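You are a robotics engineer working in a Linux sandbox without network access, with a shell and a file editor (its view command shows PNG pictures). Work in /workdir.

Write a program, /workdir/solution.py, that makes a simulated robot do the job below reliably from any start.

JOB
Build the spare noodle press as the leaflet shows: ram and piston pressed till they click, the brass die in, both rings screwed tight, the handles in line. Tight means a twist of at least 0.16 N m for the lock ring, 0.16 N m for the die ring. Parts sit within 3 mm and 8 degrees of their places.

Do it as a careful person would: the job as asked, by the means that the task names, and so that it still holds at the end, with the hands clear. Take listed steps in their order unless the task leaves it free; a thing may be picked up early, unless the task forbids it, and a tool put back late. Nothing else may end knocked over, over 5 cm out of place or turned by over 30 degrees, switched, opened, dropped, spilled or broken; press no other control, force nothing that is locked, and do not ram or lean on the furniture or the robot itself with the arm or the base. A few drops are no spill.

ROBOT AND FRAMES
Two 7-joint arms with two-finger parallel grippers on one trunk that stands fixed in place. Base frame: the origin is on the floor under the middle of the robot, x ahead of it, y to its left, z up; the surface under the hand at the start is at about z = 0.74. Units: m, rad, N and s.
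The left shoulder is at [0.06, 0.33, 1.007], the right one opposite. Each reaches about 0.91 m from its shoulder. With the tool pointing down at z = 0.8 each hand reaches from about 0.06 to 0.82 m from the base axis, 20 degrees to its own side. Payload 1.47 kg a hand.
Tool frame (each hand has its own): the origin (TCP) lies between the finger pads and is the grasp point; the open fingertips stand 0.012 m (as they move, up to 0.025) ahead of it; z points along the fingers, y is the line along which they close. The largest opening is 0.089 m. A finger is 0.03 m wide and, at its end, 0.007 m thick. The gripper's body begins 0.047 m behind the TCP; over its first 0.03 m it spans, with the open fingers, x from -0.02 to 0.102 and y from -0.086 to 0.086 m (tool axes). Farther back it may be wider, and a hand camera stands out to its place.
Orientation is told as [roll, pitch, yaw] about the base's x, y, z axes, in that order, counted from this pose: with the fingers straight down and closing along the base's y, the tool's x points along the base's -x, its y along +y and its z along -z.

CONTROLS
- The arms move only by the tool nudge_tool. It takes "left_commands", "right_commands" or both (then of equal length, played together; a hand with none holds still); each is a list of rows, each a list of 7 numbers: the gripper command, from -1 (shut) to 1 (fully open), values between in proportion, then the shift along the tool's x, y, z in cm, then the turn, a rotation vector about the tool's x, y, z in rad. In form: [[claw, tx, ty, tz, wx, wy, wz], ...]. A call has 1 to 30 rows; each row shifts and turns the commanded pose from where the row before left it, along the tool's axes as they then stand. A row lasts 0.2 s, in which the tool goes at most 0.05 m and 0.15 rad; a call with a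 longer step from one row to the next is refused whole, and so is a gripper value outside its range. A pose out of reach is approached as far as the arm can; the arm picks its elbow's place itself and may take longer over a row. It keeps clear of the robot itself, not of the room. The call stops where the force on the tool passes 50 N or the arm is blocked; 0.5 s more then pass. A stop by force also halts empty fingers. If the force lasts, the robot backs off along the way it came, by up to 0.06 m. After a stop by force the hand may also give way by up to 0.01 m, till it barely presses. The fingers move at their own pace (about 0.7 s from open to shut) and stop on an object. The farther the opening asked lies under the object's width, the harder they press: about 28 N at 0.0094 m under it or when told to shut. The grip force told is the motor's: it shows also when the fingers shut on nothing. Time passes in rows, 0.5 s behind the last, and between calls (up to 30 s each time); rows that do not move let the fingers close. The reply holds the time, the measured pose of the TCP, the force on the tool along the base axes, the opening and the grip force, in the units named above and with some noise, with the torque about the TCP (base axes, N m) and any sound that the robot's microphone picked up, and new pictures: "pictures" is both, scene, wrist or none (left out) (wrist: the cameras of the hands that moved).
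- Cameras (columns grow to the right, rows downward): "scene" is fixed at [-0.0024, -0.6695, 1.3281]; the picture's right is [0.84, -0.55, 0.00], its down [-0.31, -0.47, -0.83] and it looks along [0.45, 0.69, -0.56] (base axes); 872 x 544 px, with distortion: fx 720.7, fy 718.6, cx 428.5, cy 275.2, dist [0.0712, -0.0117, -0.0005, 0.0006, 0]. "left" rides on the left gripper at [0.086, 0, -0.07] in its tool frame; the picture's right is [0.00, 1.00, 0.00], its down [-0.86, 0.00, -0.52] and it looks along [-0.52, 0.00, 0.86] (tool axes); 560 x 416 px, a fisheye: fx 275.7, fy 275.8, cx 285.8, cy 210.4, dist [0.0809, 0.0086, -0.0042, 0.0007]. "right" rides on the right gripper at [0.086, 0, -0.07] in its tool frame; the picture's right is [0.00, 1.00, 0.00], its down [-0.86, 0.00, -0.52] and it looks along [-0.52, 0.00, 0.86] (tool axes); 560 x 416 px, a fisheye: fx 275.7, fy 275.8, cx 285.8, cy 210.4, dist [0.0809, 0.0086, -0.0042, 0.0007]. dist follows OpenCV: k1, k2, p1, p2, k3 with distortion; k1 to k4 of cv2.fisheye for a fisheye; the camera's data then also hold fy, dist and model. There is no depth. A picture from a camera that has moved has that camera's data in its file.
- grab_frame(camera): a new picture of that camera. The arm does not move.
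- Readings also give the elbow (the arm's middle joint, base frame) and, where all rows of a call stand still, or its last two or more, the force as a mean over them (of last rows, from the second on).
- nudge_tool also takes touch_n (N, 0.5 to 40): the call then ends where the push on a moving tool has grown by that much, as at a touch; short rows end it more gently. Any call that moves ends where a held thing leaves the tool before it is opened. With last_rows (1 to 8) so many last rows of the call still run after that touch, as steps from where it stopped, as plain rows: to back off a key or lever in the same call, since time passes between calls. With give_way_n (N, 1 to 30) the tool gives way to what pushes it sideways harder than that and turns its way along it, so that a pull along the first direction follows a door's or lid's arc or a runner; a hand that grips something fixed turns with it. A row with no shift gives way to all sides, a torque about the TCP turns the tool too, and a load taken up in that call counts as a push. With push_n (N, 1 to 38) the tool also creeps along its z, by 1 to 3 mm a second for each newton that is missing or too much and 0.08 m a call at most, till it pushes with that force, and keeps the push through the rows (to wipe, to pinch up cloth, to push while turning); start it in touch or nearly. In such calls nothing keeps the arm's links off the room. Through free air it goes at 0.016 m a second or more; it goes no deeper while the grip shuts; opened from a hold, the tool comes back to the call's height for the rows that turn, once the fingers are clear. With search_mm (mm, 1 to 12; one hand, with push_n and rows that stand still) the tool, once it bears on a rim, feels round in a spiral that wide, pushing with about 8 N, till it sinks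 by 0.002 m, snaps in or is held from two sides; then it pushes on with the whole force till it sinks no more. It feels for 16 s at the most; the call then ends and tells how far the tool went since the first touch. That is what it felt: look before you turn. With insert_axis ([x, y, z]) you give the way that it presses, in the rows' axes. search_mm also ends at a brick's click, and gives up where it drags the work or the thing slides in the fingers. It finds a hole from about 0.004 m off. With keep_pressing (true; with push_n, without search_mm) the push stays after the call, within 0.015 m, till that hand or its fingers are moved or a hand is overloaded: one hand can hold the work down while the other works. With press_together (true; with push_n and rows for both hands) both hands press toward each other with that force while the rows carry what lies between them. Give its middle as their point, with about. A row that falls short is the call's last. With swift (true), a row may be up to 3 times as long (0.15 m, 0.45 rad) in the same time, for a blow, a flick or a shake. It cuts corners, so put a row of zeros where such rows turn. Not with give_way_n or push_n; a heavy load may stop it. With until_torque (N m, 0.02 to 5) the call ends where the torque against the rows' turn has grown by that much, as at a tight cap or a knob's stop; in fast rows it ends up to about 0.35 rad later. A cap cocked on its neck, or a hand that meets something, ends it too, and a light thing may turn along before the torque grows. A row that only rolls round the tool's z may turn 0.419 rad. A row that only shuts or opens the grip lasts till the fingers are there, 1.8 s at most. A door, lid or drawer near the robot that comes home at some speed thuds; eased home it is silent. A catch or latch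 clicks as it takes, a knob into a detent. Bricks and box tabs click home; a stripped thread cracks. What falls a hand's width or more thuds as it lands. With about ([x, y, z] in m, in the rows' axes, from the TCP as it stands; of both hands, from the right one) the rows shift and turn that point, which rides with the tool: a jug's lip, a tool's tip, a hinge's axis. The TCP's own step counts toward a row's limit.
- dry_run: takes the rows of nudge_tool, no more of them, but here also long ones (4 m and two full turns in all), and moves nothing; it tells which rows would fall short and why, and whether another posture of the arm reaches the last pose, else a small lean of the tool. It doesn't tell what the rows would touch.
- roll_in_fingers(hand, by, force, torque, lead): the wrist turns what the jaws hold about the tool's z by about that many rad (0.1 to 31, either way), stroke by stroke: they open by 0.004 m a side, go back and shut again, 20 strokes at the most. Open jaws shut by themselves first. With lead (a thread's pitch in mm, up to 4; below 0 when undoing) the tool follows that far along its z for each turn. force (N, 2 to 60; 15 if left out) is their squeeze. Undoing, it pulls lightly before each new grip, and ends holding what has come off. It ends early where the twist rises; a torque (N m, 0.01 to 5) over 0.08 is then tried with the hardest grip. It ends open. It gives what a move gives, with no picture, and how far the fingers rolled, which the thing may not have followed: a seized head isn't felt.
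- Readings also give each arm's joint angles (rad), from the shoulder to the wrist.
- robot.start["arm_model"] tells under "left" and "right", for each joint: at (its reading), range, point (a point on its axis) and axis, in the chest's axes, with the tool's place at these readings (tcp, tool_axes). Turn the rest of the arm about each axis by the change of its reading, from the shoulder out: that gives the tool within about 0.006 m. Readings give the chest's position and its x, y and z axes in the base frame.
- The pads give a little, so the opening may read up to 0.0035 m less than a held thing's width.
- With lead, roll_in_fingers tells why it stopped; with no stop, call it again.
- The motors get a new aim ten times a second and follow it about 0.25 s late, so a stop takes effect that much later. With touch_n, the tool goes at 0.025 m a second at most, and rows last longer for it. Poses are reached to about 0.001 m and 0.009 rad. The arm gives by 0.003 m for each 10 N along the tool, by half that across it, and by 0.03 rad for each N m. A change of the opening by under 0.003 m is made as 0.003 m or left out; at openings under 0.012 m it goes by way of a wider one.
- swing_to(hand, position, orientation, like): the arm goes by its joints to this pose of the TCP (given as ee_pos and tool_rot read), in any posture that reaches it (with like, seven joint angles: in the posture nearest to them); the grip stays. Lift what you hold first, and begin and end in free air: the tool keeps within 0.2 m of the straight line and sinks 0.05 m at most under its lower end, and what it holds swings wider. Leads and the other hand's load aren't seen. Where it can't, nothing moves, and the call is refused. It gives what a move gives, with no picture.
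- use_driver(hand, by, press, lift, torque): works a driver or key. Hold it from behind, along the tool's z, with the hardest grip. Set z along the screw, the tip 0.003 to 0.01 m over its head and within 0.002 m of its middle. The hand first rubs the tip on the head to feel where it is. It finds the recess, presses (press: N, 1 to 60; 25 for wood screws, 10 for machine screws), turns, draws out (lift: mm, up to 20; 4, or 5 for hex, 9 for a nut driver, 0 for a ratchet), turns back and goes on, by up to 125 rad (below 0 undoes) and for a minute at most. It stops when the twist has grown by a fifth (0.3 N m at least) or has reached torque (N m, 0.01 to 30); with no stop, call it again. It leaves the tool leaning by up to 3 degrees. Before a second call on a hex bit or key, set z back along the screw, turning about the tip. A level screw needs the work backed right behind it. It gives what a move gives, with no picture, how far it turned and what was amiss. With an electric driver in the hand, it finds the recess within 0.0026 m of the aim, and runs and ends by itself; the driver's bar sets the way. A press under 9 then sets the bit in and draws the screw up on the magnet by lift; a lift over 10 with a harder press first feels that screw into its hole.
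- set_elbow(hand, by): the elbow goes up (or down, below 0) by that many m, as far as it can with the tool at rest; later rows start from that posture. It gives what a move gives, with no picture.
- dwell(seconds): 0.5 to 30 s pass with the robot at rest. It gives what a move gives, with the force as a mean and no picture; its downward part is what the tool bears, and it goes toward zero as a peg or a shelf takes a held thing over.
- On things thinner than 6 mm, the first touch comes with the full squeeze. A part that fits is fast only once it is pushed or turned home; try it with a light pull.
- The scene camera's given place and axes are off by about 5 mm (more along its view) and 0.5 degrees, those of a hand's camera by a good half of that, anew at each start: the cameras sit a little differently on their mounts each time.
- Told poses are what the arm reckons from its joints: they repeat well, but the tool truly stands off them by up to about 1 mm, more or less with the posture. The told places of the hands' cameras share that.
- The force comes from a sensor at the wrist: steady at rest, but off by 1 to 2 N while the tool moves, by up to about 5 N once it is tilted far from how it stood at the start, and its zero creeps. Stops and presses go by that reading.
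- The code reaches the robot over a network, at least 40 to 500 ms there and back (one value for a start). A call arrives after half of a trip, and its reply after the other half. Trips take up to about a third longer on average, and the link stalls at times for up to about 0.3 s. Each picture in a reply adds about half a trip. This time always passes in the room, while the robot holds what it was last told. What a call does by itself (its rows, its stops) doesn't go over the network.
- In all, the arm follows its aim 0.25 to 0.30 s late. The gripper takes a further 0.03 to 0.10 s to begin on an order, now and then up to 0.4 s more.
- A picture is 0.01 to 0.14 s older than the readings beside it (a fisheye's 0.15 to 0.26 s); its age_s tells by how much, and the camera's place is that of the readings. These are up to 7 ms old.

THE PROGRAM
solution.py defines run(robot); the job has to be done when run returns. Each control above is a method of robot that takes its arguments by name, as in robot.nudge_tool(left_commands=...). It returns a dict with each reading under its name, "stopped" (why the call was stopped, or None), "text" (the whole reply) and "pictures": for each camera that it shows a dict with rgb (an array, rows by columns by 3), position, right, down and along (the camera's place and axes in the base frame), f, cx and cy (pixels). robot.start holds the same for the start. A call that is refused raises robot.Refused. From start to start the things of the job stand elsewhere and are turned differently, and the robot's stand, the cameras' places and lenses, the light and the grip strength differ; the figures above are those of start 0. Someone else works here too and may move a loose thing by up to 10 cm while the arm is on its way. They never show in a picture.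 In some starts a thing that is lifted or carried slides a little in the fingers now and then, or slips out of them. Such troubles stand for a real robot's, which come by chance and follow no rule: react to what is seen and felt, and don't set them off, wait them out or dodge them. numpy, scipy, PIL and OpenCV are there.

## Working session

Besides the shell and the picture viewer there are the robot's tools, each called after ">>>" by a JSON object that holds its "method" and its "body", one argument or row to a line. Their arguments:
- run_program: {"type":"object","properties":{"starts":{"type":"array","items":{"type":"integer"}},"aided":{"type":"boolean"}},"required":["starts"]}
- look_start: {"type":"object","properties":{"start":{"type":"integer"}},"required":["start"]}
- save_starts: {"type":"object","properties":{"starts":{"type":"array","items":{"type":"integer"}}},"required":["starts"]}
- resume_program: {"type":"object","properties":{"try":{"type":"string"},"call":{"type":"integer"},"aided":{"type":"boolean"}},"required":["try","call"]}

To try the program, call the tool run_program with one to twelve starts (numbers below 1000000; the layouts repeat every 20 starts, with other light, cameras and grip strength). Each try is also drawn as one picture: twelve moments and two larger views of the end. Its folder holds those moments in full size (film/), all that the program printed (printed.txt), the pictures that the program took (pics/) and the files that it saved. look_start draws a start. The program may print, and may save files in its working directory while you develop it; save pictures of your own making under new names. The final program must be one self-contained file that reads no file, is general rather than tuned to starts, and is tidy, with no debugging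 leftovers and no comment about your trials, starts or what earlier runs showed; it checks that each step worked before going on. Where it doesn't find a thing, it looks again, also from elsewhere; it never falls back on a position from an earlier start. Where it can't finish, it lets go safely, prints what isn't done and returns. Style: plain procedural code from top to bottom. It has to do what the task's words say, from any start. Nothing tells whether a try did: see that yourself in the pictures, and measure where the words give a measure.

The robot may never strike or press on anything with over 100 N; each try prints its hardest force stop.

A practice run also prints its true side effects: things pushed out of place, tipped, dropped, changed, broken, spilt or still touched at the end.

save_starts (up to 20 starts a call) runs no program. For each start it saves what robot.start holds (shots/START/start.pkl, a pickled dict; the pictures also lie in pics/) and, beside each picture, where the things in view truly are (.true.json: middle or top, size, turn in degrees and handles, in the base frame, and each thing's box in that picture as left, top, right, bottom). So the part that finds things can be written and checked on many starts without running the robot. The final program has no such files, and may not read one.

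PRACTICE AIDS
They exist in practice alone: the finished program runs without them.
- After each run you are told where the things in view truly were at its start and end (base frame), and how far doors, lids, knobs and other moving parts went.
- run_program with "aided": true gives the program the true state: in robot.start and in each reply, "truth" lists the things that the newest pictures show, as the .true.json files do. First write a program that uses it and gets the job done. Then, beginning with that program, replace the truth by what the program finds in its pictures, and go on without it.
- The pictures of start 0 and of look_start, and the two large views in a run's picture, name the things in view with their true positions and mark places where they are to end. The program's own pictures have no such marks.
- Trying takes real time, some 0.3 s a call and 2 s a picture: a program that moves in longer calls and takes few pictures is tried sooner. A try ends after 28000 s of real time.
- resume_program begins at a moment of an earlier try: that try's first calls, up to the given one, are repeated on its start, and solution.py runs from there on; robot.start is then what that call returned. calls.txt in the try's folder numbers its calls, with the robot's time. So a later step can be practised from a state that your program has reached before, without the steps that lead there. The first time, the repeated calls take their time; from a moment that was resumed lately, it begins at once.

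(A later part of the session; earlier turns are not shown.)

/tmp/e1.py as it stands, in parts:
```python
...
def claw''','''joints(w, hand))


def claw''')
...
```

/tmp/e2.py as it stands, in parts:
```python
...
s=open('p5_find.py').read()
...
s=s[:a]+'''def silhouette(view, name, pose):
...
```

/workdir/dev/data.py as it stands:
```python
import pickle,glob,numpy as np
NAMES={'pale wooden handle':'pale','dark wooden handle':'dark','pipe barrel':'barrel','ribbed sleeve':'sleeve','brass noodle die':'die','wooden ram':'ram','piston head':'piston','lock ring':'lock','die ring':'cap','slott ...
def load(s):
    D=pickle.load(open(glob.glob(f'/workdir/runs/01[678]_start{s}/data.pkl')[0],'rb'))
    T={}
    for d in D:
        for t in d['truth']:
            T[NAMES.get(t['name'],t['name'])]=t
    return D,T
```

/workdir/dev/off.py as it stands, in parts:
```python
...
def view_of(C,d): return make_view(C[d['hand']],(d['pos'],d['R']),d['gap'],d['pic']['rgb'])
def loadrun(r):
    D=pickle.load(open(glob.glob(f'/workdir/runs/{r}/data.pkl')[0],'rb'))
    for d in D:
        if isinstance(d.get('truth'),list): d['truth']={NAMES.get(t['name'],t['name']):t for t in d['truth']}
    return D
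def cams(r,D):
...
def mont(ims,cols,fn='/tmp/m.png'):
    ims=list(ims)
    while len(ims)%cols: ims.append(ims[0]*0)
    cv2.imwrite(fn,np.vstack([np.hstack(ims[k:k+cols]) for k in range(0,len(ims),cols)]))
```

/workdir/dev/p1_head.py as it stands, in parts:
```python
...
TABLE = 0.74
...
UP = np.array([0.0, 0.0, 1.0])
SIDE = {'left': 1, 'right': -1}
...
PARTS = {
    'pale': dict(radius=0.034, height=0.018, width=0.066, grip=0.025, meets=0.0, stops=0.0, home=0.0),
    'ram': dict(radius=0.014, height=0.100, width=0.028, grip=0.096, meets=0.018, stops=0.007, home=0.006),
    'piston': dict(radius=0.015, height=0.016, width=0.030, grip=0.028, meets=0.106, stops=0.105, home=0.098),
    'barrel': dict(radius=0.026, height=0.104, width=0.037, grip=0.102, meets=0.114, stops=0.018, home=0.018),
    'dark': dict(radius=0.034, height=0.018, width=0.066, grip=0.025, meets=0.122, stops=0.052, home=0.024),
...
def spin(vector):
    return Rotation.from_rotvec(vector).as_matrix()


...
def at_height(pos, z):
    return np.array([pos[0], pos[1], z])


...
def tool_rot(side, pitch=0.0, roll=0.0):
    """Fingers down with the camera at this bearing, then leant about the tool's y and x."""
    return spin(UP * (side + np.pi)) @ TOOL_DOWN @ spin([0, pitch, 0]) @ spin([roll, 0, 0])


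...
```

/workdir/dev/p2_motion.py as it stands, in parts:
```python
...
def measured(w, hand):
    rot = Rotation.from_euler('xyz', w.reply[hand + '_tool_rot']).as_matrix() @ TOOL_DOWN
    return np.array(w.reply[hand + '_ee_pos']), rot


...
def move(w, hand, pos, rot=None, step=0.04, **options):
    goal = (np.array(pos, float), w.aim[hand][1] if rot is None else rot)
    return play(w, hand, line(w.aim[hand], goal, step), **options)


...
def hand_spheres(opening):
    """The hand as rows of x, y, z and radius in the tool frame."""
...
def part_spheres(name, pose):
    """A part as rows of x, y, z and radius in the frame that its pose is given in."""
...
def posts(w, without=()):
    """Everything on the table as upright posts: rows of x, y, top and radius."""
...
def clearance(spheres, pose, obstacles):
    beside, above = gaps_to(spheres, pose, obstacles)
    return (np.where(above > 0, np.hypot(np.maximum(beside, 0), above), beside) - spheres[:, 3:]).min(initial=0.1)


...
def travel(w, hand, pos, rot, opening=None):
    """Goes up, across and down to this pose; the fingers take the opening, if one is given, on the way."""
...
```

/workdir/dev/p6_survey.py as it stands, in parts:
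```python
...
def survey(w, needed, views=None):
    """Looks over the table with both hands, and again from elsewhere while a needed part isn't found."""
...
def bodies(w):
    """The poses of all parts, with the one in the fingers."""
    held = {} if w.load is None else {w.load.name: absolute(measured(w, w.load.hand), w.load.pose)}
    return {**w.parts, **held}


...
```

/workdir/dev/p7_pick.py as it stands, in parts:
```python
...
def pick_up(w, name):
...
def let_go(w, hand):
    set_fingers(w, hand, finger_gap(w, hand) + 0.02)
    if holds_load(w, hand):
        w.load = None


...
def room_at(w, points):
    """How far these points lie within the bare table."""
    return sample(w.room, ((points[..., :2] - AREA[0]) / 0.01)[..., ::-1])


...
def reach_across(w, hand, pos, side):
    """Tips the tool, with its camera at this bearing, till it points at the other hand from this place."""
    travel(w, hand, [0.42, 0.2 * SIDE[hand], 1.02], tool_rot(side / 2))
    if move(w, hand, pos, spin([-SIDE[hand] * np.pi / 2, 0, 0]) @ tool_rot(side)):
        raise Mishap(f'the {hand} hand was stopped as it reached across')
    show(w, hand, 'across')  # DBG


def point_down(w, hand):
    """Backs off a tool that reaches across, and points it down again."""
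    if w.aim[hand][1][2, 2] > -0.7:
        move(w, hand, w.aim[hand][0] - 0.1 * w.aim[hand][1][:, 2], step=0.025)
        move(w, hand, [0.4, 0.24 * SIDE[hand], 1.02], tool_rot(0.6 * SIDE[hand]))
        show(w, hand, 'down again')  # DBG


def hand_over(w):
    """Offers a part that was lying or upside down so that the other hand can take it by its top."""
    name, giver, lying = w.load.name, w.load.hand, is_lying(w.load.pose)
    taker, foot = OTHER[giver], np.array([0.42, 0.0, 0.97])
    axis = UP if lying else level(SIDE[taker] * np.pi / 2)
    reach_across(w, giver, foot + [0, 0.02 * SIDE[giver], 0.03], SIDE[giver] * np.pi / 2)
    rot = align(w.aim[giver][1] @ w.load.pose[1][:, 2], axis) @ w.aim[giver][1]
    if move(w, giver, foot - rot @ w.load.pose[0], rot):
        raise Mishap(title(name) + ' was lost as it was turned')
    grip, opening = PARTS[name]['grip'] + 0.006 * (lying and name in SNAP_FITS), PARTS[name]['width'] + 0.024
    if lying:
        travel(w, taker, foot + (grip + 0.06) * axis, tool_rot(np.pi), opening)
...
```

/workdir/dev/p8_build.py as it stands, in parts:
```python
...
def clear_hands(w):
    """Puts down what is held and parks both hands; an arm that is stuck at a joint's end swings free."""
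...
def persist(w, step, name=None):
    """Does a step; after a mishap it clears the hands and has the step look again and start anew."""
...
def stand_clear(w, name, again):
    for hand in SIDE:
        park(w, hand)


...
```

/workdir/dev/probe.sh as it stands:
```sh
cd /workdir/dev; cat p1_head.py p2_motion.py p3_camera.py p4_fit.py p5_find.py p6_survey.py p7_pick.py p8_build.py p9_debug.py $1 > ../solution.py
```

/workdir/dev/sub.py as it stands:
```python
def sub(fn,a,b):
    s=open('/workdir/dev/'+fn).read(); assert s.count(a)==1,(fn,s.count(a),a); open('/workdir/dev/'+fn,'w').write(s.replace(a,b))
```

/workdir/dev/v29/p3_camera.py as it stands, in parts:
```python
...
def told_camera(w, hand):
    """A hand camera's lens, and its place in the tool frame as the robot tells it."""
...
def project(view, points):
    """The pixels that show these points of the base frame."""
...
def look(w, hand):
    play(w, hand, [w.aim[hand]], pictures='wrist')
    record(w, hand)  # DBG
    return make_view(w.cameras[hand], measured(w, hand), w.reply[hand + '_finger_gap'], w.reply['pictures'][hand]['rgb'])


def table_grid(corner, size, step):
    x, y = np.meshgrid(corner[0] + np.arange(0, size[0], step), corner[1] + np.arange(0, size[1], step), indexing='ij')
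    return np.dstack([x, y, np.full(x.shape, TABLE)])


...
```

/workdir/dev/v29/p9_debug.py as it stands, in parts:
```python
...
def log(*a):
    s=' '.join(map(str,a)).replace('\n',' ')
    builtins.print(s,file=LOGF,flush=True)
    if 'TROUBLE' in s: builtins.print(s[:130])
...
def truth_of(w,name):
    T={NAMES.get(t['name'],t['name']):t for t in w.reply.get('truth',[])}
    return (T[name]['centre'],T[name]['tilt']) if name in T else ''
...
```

```bash
cd /workdir/dev; cat > /tmp/e5.py <<'EOF'
import sys; sys.path.insert(0,'/workdir/dev')
from sub import sub
sub('p7_pick.py','[0.42, 0.2 * SIDE[hand], 1.02]','[0.47, 0.18 * SIDE[hand], 1.0]')
sub('p7_pick.py','np.array([0.42, 0.0, 0.97])','np.array([0.47, 0.0, 0.97])')
sub('p7_pick.py','[0.4, 0.24 * SIDE[hand], 1.02]','[0.45, 0.22 * SIDE[hand], 1.02]')
EOF
python /tmp/e5.py
cat > pr3.py <<'EOF'

real_run=run
class Proxy:
    def __init__(s,r): s._r=r; s.start=r.nudge_tool(left_commands=[[1,0,0,0,0,0,0]],right_commands=[[1,0,0,0,0,0,0]],pictures='wrist')
    def __getattr__(s,k): return getattr(s._r,k)
def tip(w,name):
    pick_up(w,name); h=w.load.hand; s=SIDE[h]
    rot=spin([-s*1.3,0,0])@tool_rot(s*np.pi/2)
    sph=hand_spheres(0.07); O=posts(w); opts=[]
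    for p in table_grid((0.36,-0.3),(0.25,0.6),0.02).reshape(-1,3):
        if room_at(w,p[None])[0]>0.05 and p[1]*s>-0.1:
            pos=at_height(p,TABLE+PARTS[name]['radius']+0.008)
            opts.append((min(clearance(sph,(pos,rot),O),clearance(part_spheres(name,w.load.pose),(pos,rot),O)-0.02)+0.03*p[1]*s,pos))
    m,pos=max(opts,key=lambda o:o[0])
    travel(w,h,at_height(pos,0.98),tool_rot(s*np.pi/4)); move(w,h,at_height(pos,0.93),rot); move(w,h,pos+0.03*UP); move(w,h,pos-0.02*UP,step=0.004,touch_n=2.5)
    w.parts[name]=bodies(w)[name]; let_go(w,h); move(w,h,w.aim[h][0]+0.06*UP,step=0.01); move(w,h,at_height(pos,0.98)); move(w,h,at_height(pos,1.0),tool_rot(s*np.pi/4)); look(w,h)
    log('TROUBLE tipped',name,'%.3f'%m,truth_of(w,name))
def run(robot):
    w = SimpleNamespace(robot=robot, reply=robot.start, aim={}, claw={}, cameras={}, parts={}, built={'pale': 0.0},
                        load=None, clicked=False, scenery=np.zeros((0, 4)), room=None, blocked=[])
    for hand in SIDE:
        w.aim[hand], w.claw[hand], w.cameras[hand] = measured(w, hand), 1.0, told_camera(w, hand)
    persist(w,get_ready)
    for name in TIPPED:
        try: tip(w,name)
        except Mishap as m: log('TROUBLE tip',name,m); clear_hands(w); survey(w,PARTS)
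    stand_clear(w,0,0); log('TROUBLE job begins',w.reply['time'])
    real_run(Proxy(robot))
TIPPED=('piston','cap','die','lock','sleeve')
EOF
sh probe.sh pr3.py
```

```text
(no output)
```

>>> {"method": "run_program", "body": {
  "starts": [92,78],
  "aided": true
}}

```text
start 92: the program ran to its end; ended at 1307 s after 628 calls; force stops 4, the hardest at 50 N; side effects: none; picture: runs/036_start92/film.png
truly, at the start (base frame, m): pale wooden handle middle [0.529, -0.096, 0.749], turned 4.0 degrees; pipe barrel middle [0.675, -0.464, 0.792], turned 156.0 degrees; dark wooden handle middle [0.34, -0.023, 0.749], turned -87.0 degrees; ribbed sleeve middle [0.474, -0.182, 0.759], turned -3.0 degrees; brass noodle die middle [0.607, -0.297, 0.747], turned -124.0 degrees; wooden ram middle [0.67, 0.18, 0.754], turned -71.0 degrees; piston head middle [0.49, -0.27, 0.748], turned 35.0 degrees; lock ring middle [0.33, -0.279, 0.748], turned 177.0 degrees; die ring middle [0.531, 0.145, 0.751], turned 118.0 degrees; slotted ribbon die middle [0.39, -0.47, 0.747], turned -60.0 degrees
truly, at the end (base frame, m): pale wooden handle middle [0.483, -0.004, 0.749], turned -44.0 degrees; pipe barrel middle [0.483, -0.003, 0.81], turned -79.0 degrees; dark wooden handle middle [0.482, -0.004, 0.773], turned -44.0 degrees; ribbed sleeve middle [0.482, -0.003, 0.801], turned 170.0 degrees; brass noodle die middle [0.483, -0.003, 0.863], turned -129.0 degrees; lock ring middle [0.483, -0.003, 0.828], turned -177.0 degrees; die ring middle [0.483, -0.003, 0.863], turned 3.0 degrees; slotted ribbon die middle [0.39, -0.47, 0.747], turned -60.0 degrees; pink mesh rack middle [0.385, -0.665, 0.75], turned -90.0 degrees
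truly, parts that move: light switch rocker turns from -7 (shut) to 7 (open) degrees: 7 at the start, 7 to 7 on the way, 7 at the end
TROUBLE tipped piston 0.041 ([0.498, -0.33, 0.748], 180)
TROUBLE tipped cap 0.084 ([0.49, 0.149, 0.764], 90)
TROUBLE tipped die 0.018 ([0.583, -0.221, 0.747], 180)
TROUBLE tipped lock 0.013 ([0.424, -0.232, 0.748], 0)
TROUBLE tipped sleeve 0.006 ([0.582, 0.018, 0.759], 180)
TROUBLE job begins 278.8
TROUBLE the brass die is not where it was 837.2 ([0.668, -0.211, 0.747], 180)
TROUBLE rim cap 0.1334
TROUBLE rim cap 0.1331
TROUBLE rim cap 0.1329
TROUBLE rim cap 0.1329
TROUBLE rim cap 0.1328
TROUBLE rim cap 0.1328
TROUBLE rim cap 0.1306
TROUBLE the die ring does not go on 1083.9 ([0.479, -0.002, 0.913], 177)
The noodle press is built.

start 78: the program ran to its end; ended at 2900 s after 643 calls; force stops 2, the hardest at 52 N; side effects: none; picture: runs/036_start78/film.png
truly, at the start (base frame, m): pale wooden handle middle [0.41, -0.088, 0.749], turned -13.0 degrees; pipe barrel middle [0.542, -0.333, 0.792], turned -123.0 degrees; dark wooden handle middle [0.375, 0.085, 0.749], turned -176.0 degrees; ribbed sleeve middle [0.361, -0.204, 0.759], turned 2.0 degrees; brass noodle die middle [0.337, -0.282, 0.747], turned -163.0 degrees; wooden ram middle [0.657, 0.149, 0.754], turned 96.0 degrees; piston head middle [0.58, 0.08, 0.748], turned 44.0 degrees; lock ring middle [0.52, -0.217, 0.748], turned 122.0 degrees; die ring middle [0.602, 0.264, 0.751], turned -28.0 degrees; slotted ribbon die middle [0.34, -0.37, 0.747], turned -60.0 degrees; leaflet middle [0.746, -0.15, 0.873], turned -96.0 degrees
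truly, at the end (base frame, m): pale wooden handle middle [0.409, -0.092, 0.749], turned -19.0 degrees; pipe barrel middle [0.408, -0.092, 0.81], turned 121.0 degrees; dark wooden handle middle [0.409, -0.092, 0.773], turned 160.0 degrees; ribbed sleeve middle [0.408, -0.093, 0.801], turned -157.0 degrees; brass noodle die middle [0.582, 0.112, 0.747], turned 63.0 degrees; piston head middle [0.409, -0.092, 0.846], turned -11.0 degrees; lock ring middle [0.408, -0.093, 0.828], turned -106.0 degrees; die ring middle [0.509, 0.247, 0.764], turned 0.0 degrees; slotted ribbon die middle [0.34, -0.37, 0.747], turned -60.0 degrees; pink mesh rack middle [0.335, -0.565, 0.75], turned -90.0 degrees; pink mesh rack middle [0.535, -0.635, 0.75], turned -70.0 degrees; bamboo spacer middle [0.28, -0.75, 0.757], turned -90.0 degrees
TROUBLE tipped piston 0.088 ([0.357, 0.273, 0.748], 180)
TROUBLE tipped cap 0.085 ([0.509, 0.247, 0.764], 90)
TROUBLE tipped die 0.015 ([0.582, 0.112, 0.747], 0)
TROUBLE tipped lock 0.012 ([0.441, -0.325, 0.748], 180)
TROUBLE tipped sleeve 0.004 ([0.581, -0.075, 0.759], 180)
TROUBLE job begins 304.4
TROUBLE the lock ring does not come tight 963.5 ([0.411, -0.087, 0.828], 180)
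TROUBLE the lock ring does not come tight 1239.2 ([0.41, -0.089, 0.828], 180)
TROUBLE the lock ring does not come tight 1514.1 ([0.409, -0.089, 0.828], 180)
TROUBLE the lock ring does not come tight 1790.7 ([0.409, -0.089, 0.828], 180)
TROUBLE the lock ring does not come tight 2061.9 ([0.41, -0.09, 0.828], 180)
TROUBLE the lock ring does not come tight 2333.3 ([0.41, -0.09, 0.828], 180)
TROUBLE the lock ring does not come tight 2604.8 ([0.409, -0.091, 0.828], 180)
TROUBLE the lock ring does not come tight 2876.9 ([0.408, -0.093, 0.828], 180)
Stopping, as one mishap follows another. Not done: tighten the lock ring, put on the brass die, put on the die ring, tighten the die ring.
```

```bash
cd /workdir/runs; grep -hE "STOP|job begins" 036_start92/log.txt 036_start78/log.txt | cut -c1-250; grep -E "lower lock|rolled|seated lock" 036_start78/log.txt | head -6 | cut -c1-250; grep -v "^look.*tour" 036_start92/log.txt | grep -B3 -A18 "tell_ends_apart cap" | cut -c1-200;  grep "find cap" 036_start92/log.txt;  grep -hE "way up|across" 036_start92/log.txt | cut -c1-150
```

```text
   STOP stopped in row 4 (right hand): the force on the tool passed its limit at 50 N (the readings are from after the stop); th t 122.1 r [0.5003, -0.2999, 0.8208] F [0.5, 0.1, 0.3] T [-0.05, -0.02, 0.06] gap 0.0292 28.2 q [-0.7  0.6  0.3  2.   1.  
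   STOP stopped in row 4 (right hand): the force on the tool passed its limit at 50 N (the readings are from after the stop); th t 198.9 r [0.581, -0.2995, 0.8205] F [1.4, 1.0, 1.1] T [-0.19, 0.0, 0.14] gap 0.038 28.3 q [-0.4  0.8  0.1  1.7  1.1  1.5
   STOP stopped in row 4 (right hand): the force on the tool passed its limit at 50 N (the readings are from after the stop); th t 229.1 r [0.4212, -0.2802, 0.8204] F [0.4, 0.1, 0.6] T [-0.06, 0.01, 0.05] gap 0.0488 28.1 q [-0.3  0.5 -0.2  2.3  1.1  
   STOP stopped in row 4 (right hand): the force on the tool passed its limit at 50 N (the readings are from after the stop); th t 262.4 r [0.5797, 0.0797, 0.8199] F [-0.2, -1.0, -0.8] T [0.15, -0.03, 0.02] gap 0.0452 28.4 q [0.1 0.8 0.3 1.7 1.6 0.9 
TROUBLE job begins 278.8
   STOP stopped in row 4 (right hand): the force on the tool passed its limit at 52 N (the readings are from after the stop); th t 255.0 r [0.442, -0.2981, 0.8152] F [1.2, 0.8, 3.0] T [-0.41, 0.08, 0.19] gap 0.0485 28.1 q [-1.   0.6  0.5  2.2  0.8  1
   STOP stopped in row 4 (right hand): the force on the tool passed its limit at 50 N (the readings are from after the stop); th t 288.1 r [0.5818, -0.0165, 0.8174] F [0.4, 1.5, 2.3] T [-0.37, 0.08, 0.03] gap 0.046 27.8 q [-0.7  1.3  1.2  1.9  0.3  0
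TROUBLE job begins 304.4
   lower lock foot 0.0799 t 738.5 r [0.4085, -0.0868, 0.8451] F [-0.2, 0.5, -0.5] T [-0.09, -0.01, 0.01] gap 0.0488 28.2 q [-0.3  0.1  1.   2.4 -0.1  0.7  0.7] stopped in row 14 (right hand): the force on the tool changed by as mu stops so far: 2, th
  seated lock edges 0.64 colour 0.83 off 2.1
   rolled 19.897 t 839.9 r [0.41, -0.0865, 0.8497] F [-0.6, 0.4, -0.5] T [-0.06, -0.07, 0.0] gap 0.0725 0.1 q [ 0.4  0.   0.2  2.4 -0.   0.7  2.7]  stops so far: 2, the hardest at 52 N | fingers rolled: 19.897 | strokes: 7
   rolled 15.708 t 901.7 r [0.4113, -0.0864, 0.8496] F [-0.7, 0.4, -0.5] T [-0.05, -0.1, 0.0] gap 0.0725 0.0 q [ 0.4  0.   0.2  2.4 -0.   0.7  2.7]  stops so far: 2, the hardest at 52 N | fingers rolled: 15.708 | strokes: 6
   rolled 15.708 t 963.5 r [0.4118, -0.0865, 0.85] F [-0.8, 0.3, -0.5] T [-0.03, -0.1, 0.01] gap 0.0712 0.1 q [0.4 0.  0.2 2.4 0.  0.7 2.7]  stops so far: 2, the hardest at 52 N | fingers rolled: 15.708 | strokes: 6
   rolled 19.897 t 1115.3 r [0.4087, -0.088, 0.8413] F [-0.5, 0.3, -0.6] T [-0.03, -0.04, 0.01] gap 0.0727 0.1 q [ 0.3  0.1  0.3  2.4 -0.   0.7  2.7]  stops so far: 2, the hardest at 52 N | fingers rolled: 19.897 | strokes: 7
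   lower die foot 0.1194 t 951.4 l [0.4845, -0.0016, 0.8902] F [-0.7, -0.3, -0.3] T [0.04, 0.06, 0.02] gap 0.038 27.4 q [-1.4 -0.7  1.9  1.8  0.8  1.2  0.7] stopped in row 3 (left hand): the force on 
look 113 add_part die left t 954.2 cpu 33
  seated die edges 0.62 colour 1.00 off 0.6
look 114 tell_ends_apart cap left t 965.9 cpu 33
  ends [0.57, 0.57]
  track cap edges 0.57 moved [ 0.004 -0.002  0.   ] err (array([-0.7,  0.5,  0. ]), 90)
plan cap left merit 0.009 room 0.060 stretch 0.466 twist 1.94 lean 0.00 roll 0.00 open 0.070
look 115 pick_up cap left t 978.2 cpu 33
  track cap edges 0.52 moved [1.2   0.516 0.   ] err (array([ 1. , -0.2,  0. ]), 90)
look 116 pick_up cap left t 983.0 cpu 33
  track cap edges 0.40 moved [ 0.288 -0.658  0.   ] err (array([ 0.3, -0.3,  0. ]), 90)
look 117 pick_up cap left t 985.7 cpu 33
  held cap err (array([0.1, 0.2, 0. ]), 90)
   gripped t 985.7 l [0.4897, 0.1499, 0.7781] F [0.4, -0.2, 0.0] T [0.03, 0.04, 0.03] gap 0.0476 28.2 q [-1.6 -0.8  1.9  2.2  1.   0.9  1.3]  stops so far: 4, the hardest at 50 N
   across t 993.4 l [0.4707, 0.0198, 1.0008] F [0.8, -2.3, 2.6] T [0.4, 0.02, -0.1] gap 0.0476 27.6 q [-1.   0.5  1.3  2.3  1.5  1.   0.6]  stops so far: 4, the hardest at 50 N
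look 118 hand_over cap right t 1000.7 cpu 33
  offered edges 0.49 [-0.562 -0.125  0.177] err (array([0.7, 0.3, 0.2]), 179)
   taken t 1005.7 r [0.4692, 0.0, 1.0005] F [0.0, -0.7, -0.1] T [0.1, 0.13, 0.14] gap 0.0472 27.5 q [ 0.1  0.2  0.6  1.7 -0.1  1.2 -2.4]  stops so far: 4, the hardest at 50 N
   down again t 1011.5 l [0.4498, 0.2206, 1.02] F [0.5, 0.0, -0.2] T [0.01, 0.07, 0.01] gap 0.0676 0.2 q [-1.1 -0.7  1.1  2.1  0.6  1.4  0.4]  stops so far: 4, the hardest at 50 N
look 119 hand_over cap right t 1016.9 cpu 33
  taken edges 0.41 err (array([0.6, 0.3, 0.1]), 179)
look 120 put_on cap right t 1019.8 cpu 33
  find cap [(2.27, [0.53, 0.145, 0.751], 1), (1.87, [0.531, 0.147, 0.751], -1), (1.29, [0.532, 0.142, 0.764], 0)]
  find cap [(2.04, [0.491, 0.149, 0.764], 0), (1.97, [0.49, 0.149, 0.764], 0), (0.0, [0.492, 0.148, 0.751], 1)]
  find cap [(2.06, [0.49, 0.149, 0.764], 0), (2.06, [0.49, 0.149, 0.764], 0), (1.93, [0.49, 0.148, 0.764], 0)]
  find cap [(2.14, [0.37, -0.09, 0.751], -1), (2.07, [0.37, -0.089, 0.751], 1), (2.06, [0.37, -0.089, 0.751], 1)]
  way up [0.54, 0.35]
  way up [0.68, 0.47]
  way up [0.68, 0.57]
   across t 444.2 l [0.4698, 0.0196, 1.0003] F [-0.3, -2.5, 2.2] T [0.4, 0.03, 0.03] gap 0.028 28.2 q [-0.8  0.3  1.   2.3  1.6  1.2  0.6]  stops so f
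  way up [0.46, 0.67]
   across t 523.1 r [0.4702, -0.02, 1.0001] F [0.1, -0.1, -0.6] T [0.04, -0.02, 0.01] gap 0.0296 27.5 q [ 0.2  0.2 -0.   2.3  1.7  1.5  0.6]  stops so
   across t 533.0 l [0.4706, 0.0877, 0.97] F [0.0, -2.5, 2.6] T [0.4, 0.03, -0.01] gap 0.0536 0.0 q [-0.5  0.3  0.5  2.3  1.5  1.5 -1. ]  stops so far
  way up [0.6, 0.69]
  way up [0.6, 0.72]
   across t 910.3 r [0.4703, -0.0202, 1.0006] F [0.4, 0.4, -0.6] T [-0.04, -0.03, 0.06] gap 0.0376 28.2 q [ 0.2  0.2 -0.   2.3  1.7  1.5  0.6]  stops 
   across t 919.1 l [0.4702, 0.0909, 0.9709] F [0.1, -2.2, 2.8] T [0.42, 0.02, -0.01] gap 0.062 0.0 q [-0.7  0.3  0.7  2.3  1.5  1.4 -1. ]  stops so f
   across t 993.4 l [0.4707, 0.0198, 1.0008] F [0.8, -2.3, 2.6] T [0.4, 0.02, -0.1] gap 0.0476 27.6 q [-1.   0.5  1.3  2.3  1.5  1.   0.6]  stops so f
  way up [0.52, 0.68]
   across t 1157.0 r [0.4708, -0.0206, 1.0] F [0.8, 0.3, -1.2] T [0.12, -0.02, 0.09] gap 0.0476 28.0 q [-1.   0.5  1.3  2.3  1.5  1.   0.6]  stops so 
   across t 1166.1 l [0.4709, 0.0902, 0.9698] F [0.2, -2.5, 2.1] T [0.34, 0.02, -0.02] gap 0.0716 0.0 q [-0.8  0.3  0.9  2.3  1.4  1.4 -1. ]  stops so
```

```bash
cd /workdir/dev; cat > t13.py <<'EOF'
from off import *
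def crop(d,v,c,size=80,z=4):
    im=(255*(d['pic']['rgb'][:,:,::-1]/255.)**0.6).astype(np.uint8).copy()
    c=project(v,np.array([c],float))[0]; x0,y0=c-size/2
    im=cv2.warpAffine(im,np.array([[z,0,-z*x0],[0,z,-z*y0]]),(int(size*z),)*2,flags=cv2.INTER_CUBIC)
    return im
ims=[]
for r,n,tags in (('036_start78','lock',('pick_up',)),('036_start78','sleeve',('pick_up',)),('036_start92','cap',('tell_ends_apart','pick_up','hand_over'))):
    D=pickle.load(open(f'/workdir/runs/{r}/data.pkl','rb')); C=pickle.load(open(f'/workdir/runs/{r}/cams.pkl','rb'))
    L=[d for d in D if d['tag'] in [t+' '+n for t in tags]]
    L=[L[i] for i in ((0,1,3,4) if n!='cap' else (3,4,5,7))]
    for d in L:
        im=crop(d,view_of(C,d),d['truth'][n]['centre'],size=140,z=2.5); cv2.putText(im,'%s %s'%(d['tag'],d['truth'][n]['tilt']),(4,14),0,.5,(0,255,255),1); ims.append(im)
mont(ims,4)
EOF
python t13.py
```

```text
(no output)
```

View /tmp/m.png

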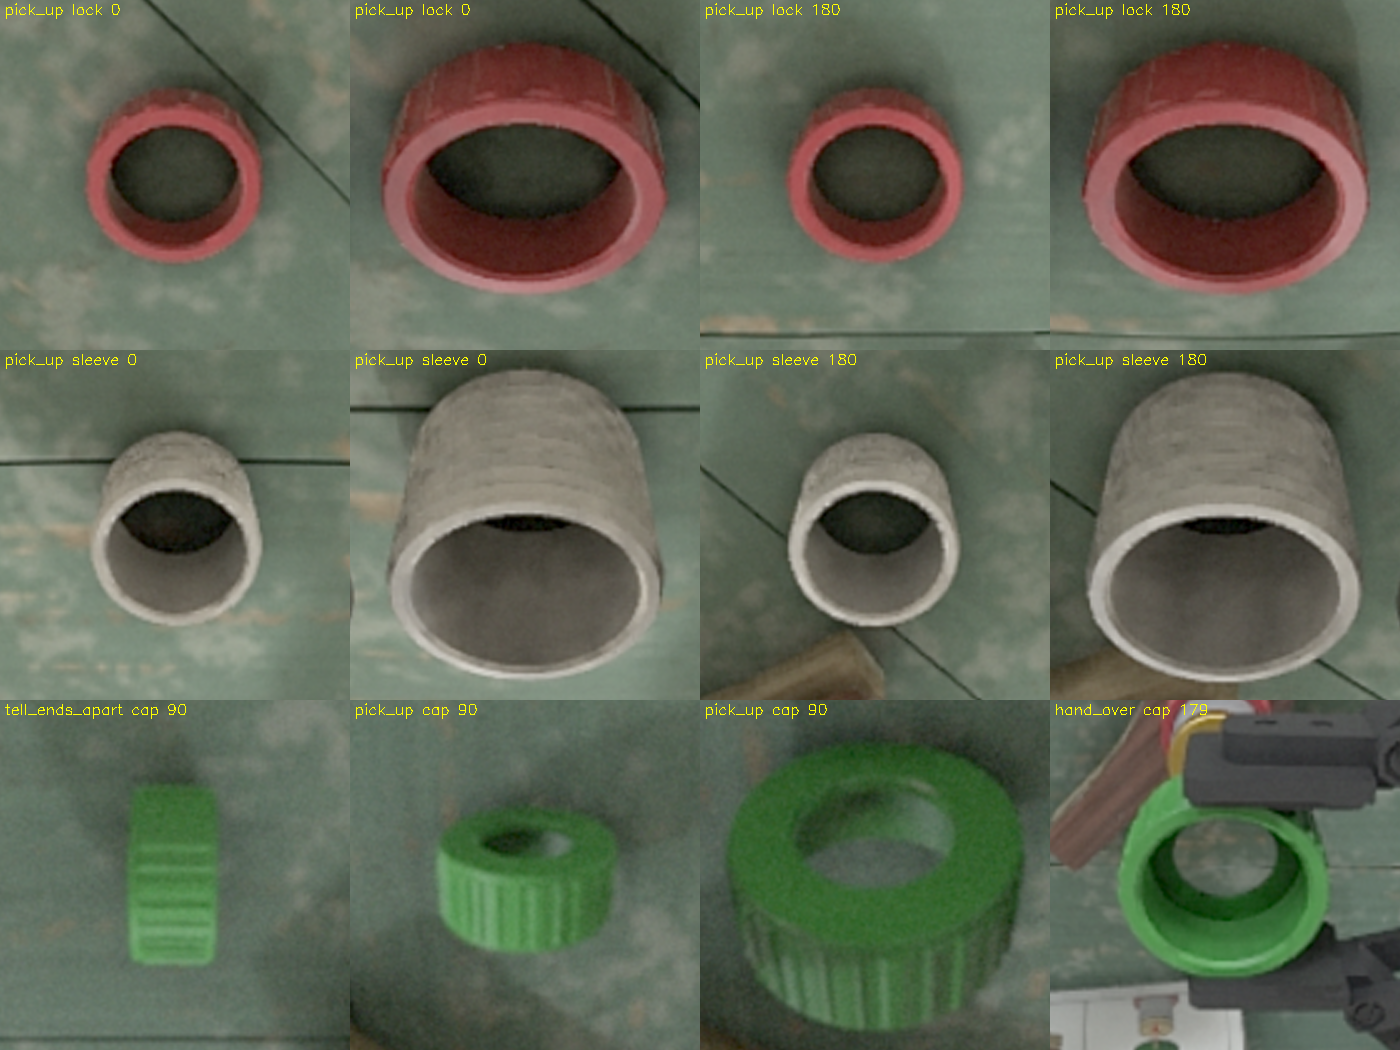

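```bash
cd /workdir/dev; ls; wc -l p*.py; cat mk.sh fin.sh probe.sh
```

```text
cal.pkl
col1.py
data.py
fin.sh
mk.sh
off.py
old
p1_head.py
p2_motion.py
p3_camera.py
p4_fit.py
p5_find.py
p6_survey.py
p7_pick.py
p8_build.py
p9_debug.py
pr1.py
pr2.py
pr3.py
probe.sh
sub.py
t10.py
t11.py
t12.py
t13.py
t14.py
t15.py
t16.py
t2.py
t3.py
t4.py
t5.py
t6.py
t7.py
t8.py
t8all.sh
t8b.py
t9.py
t_cal.py
v23
v29
vw.py
  157 p1_head.py
  243 p2_motion.py
  137 p3_camera.py
  119 p4_fit.py
  121 p5_find.py
  139 p6_survey.py
  271 p7_pick.py
  325 p8_build.py
   48 p9_debug.py
   25 pr1.py
    7 pr2.py
   29 pr3.py
 1621 total
cd /workdir/dev; cat p1_head.py p2_motion.py p3_camera.py p4_fit.py p5_find.py p6_survey.py p7_pick.py p8_build.py p9_debug.py > ../solution.py; python -m pyflakes ../solution.py 2>/dev/null || python -m py_compile ../solution.py; wc -l ../solution.py
cd /workdir/dev; cat p1_head.py p2_motion.py p3_camera.py p4_fit.py p5_find.py p6_survey.py p7_pick.py p8_build.py | grep -v '# DBG$' > ../solution.py
python -m pyflakes ../solution.py 2>/dev/null || python -m py_compile ../solution.py; wc ../solution.py
grep -nE "\b(log|show|record|dump|draw_map|error|truth)\(|DEBUG|truth" ../solution.py | grep -v "np.log("
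awk 'length>120 {print FILENAME": "FNR": "length}' ../solution.py
cd /workdir/dev; cat p1_head.py p2_motion.py p3_camera.py p4_fit.py p5_find.py p6_survey.py p7_pick.py p8_build.py p9_debug.py $1 > ../solution.py
```

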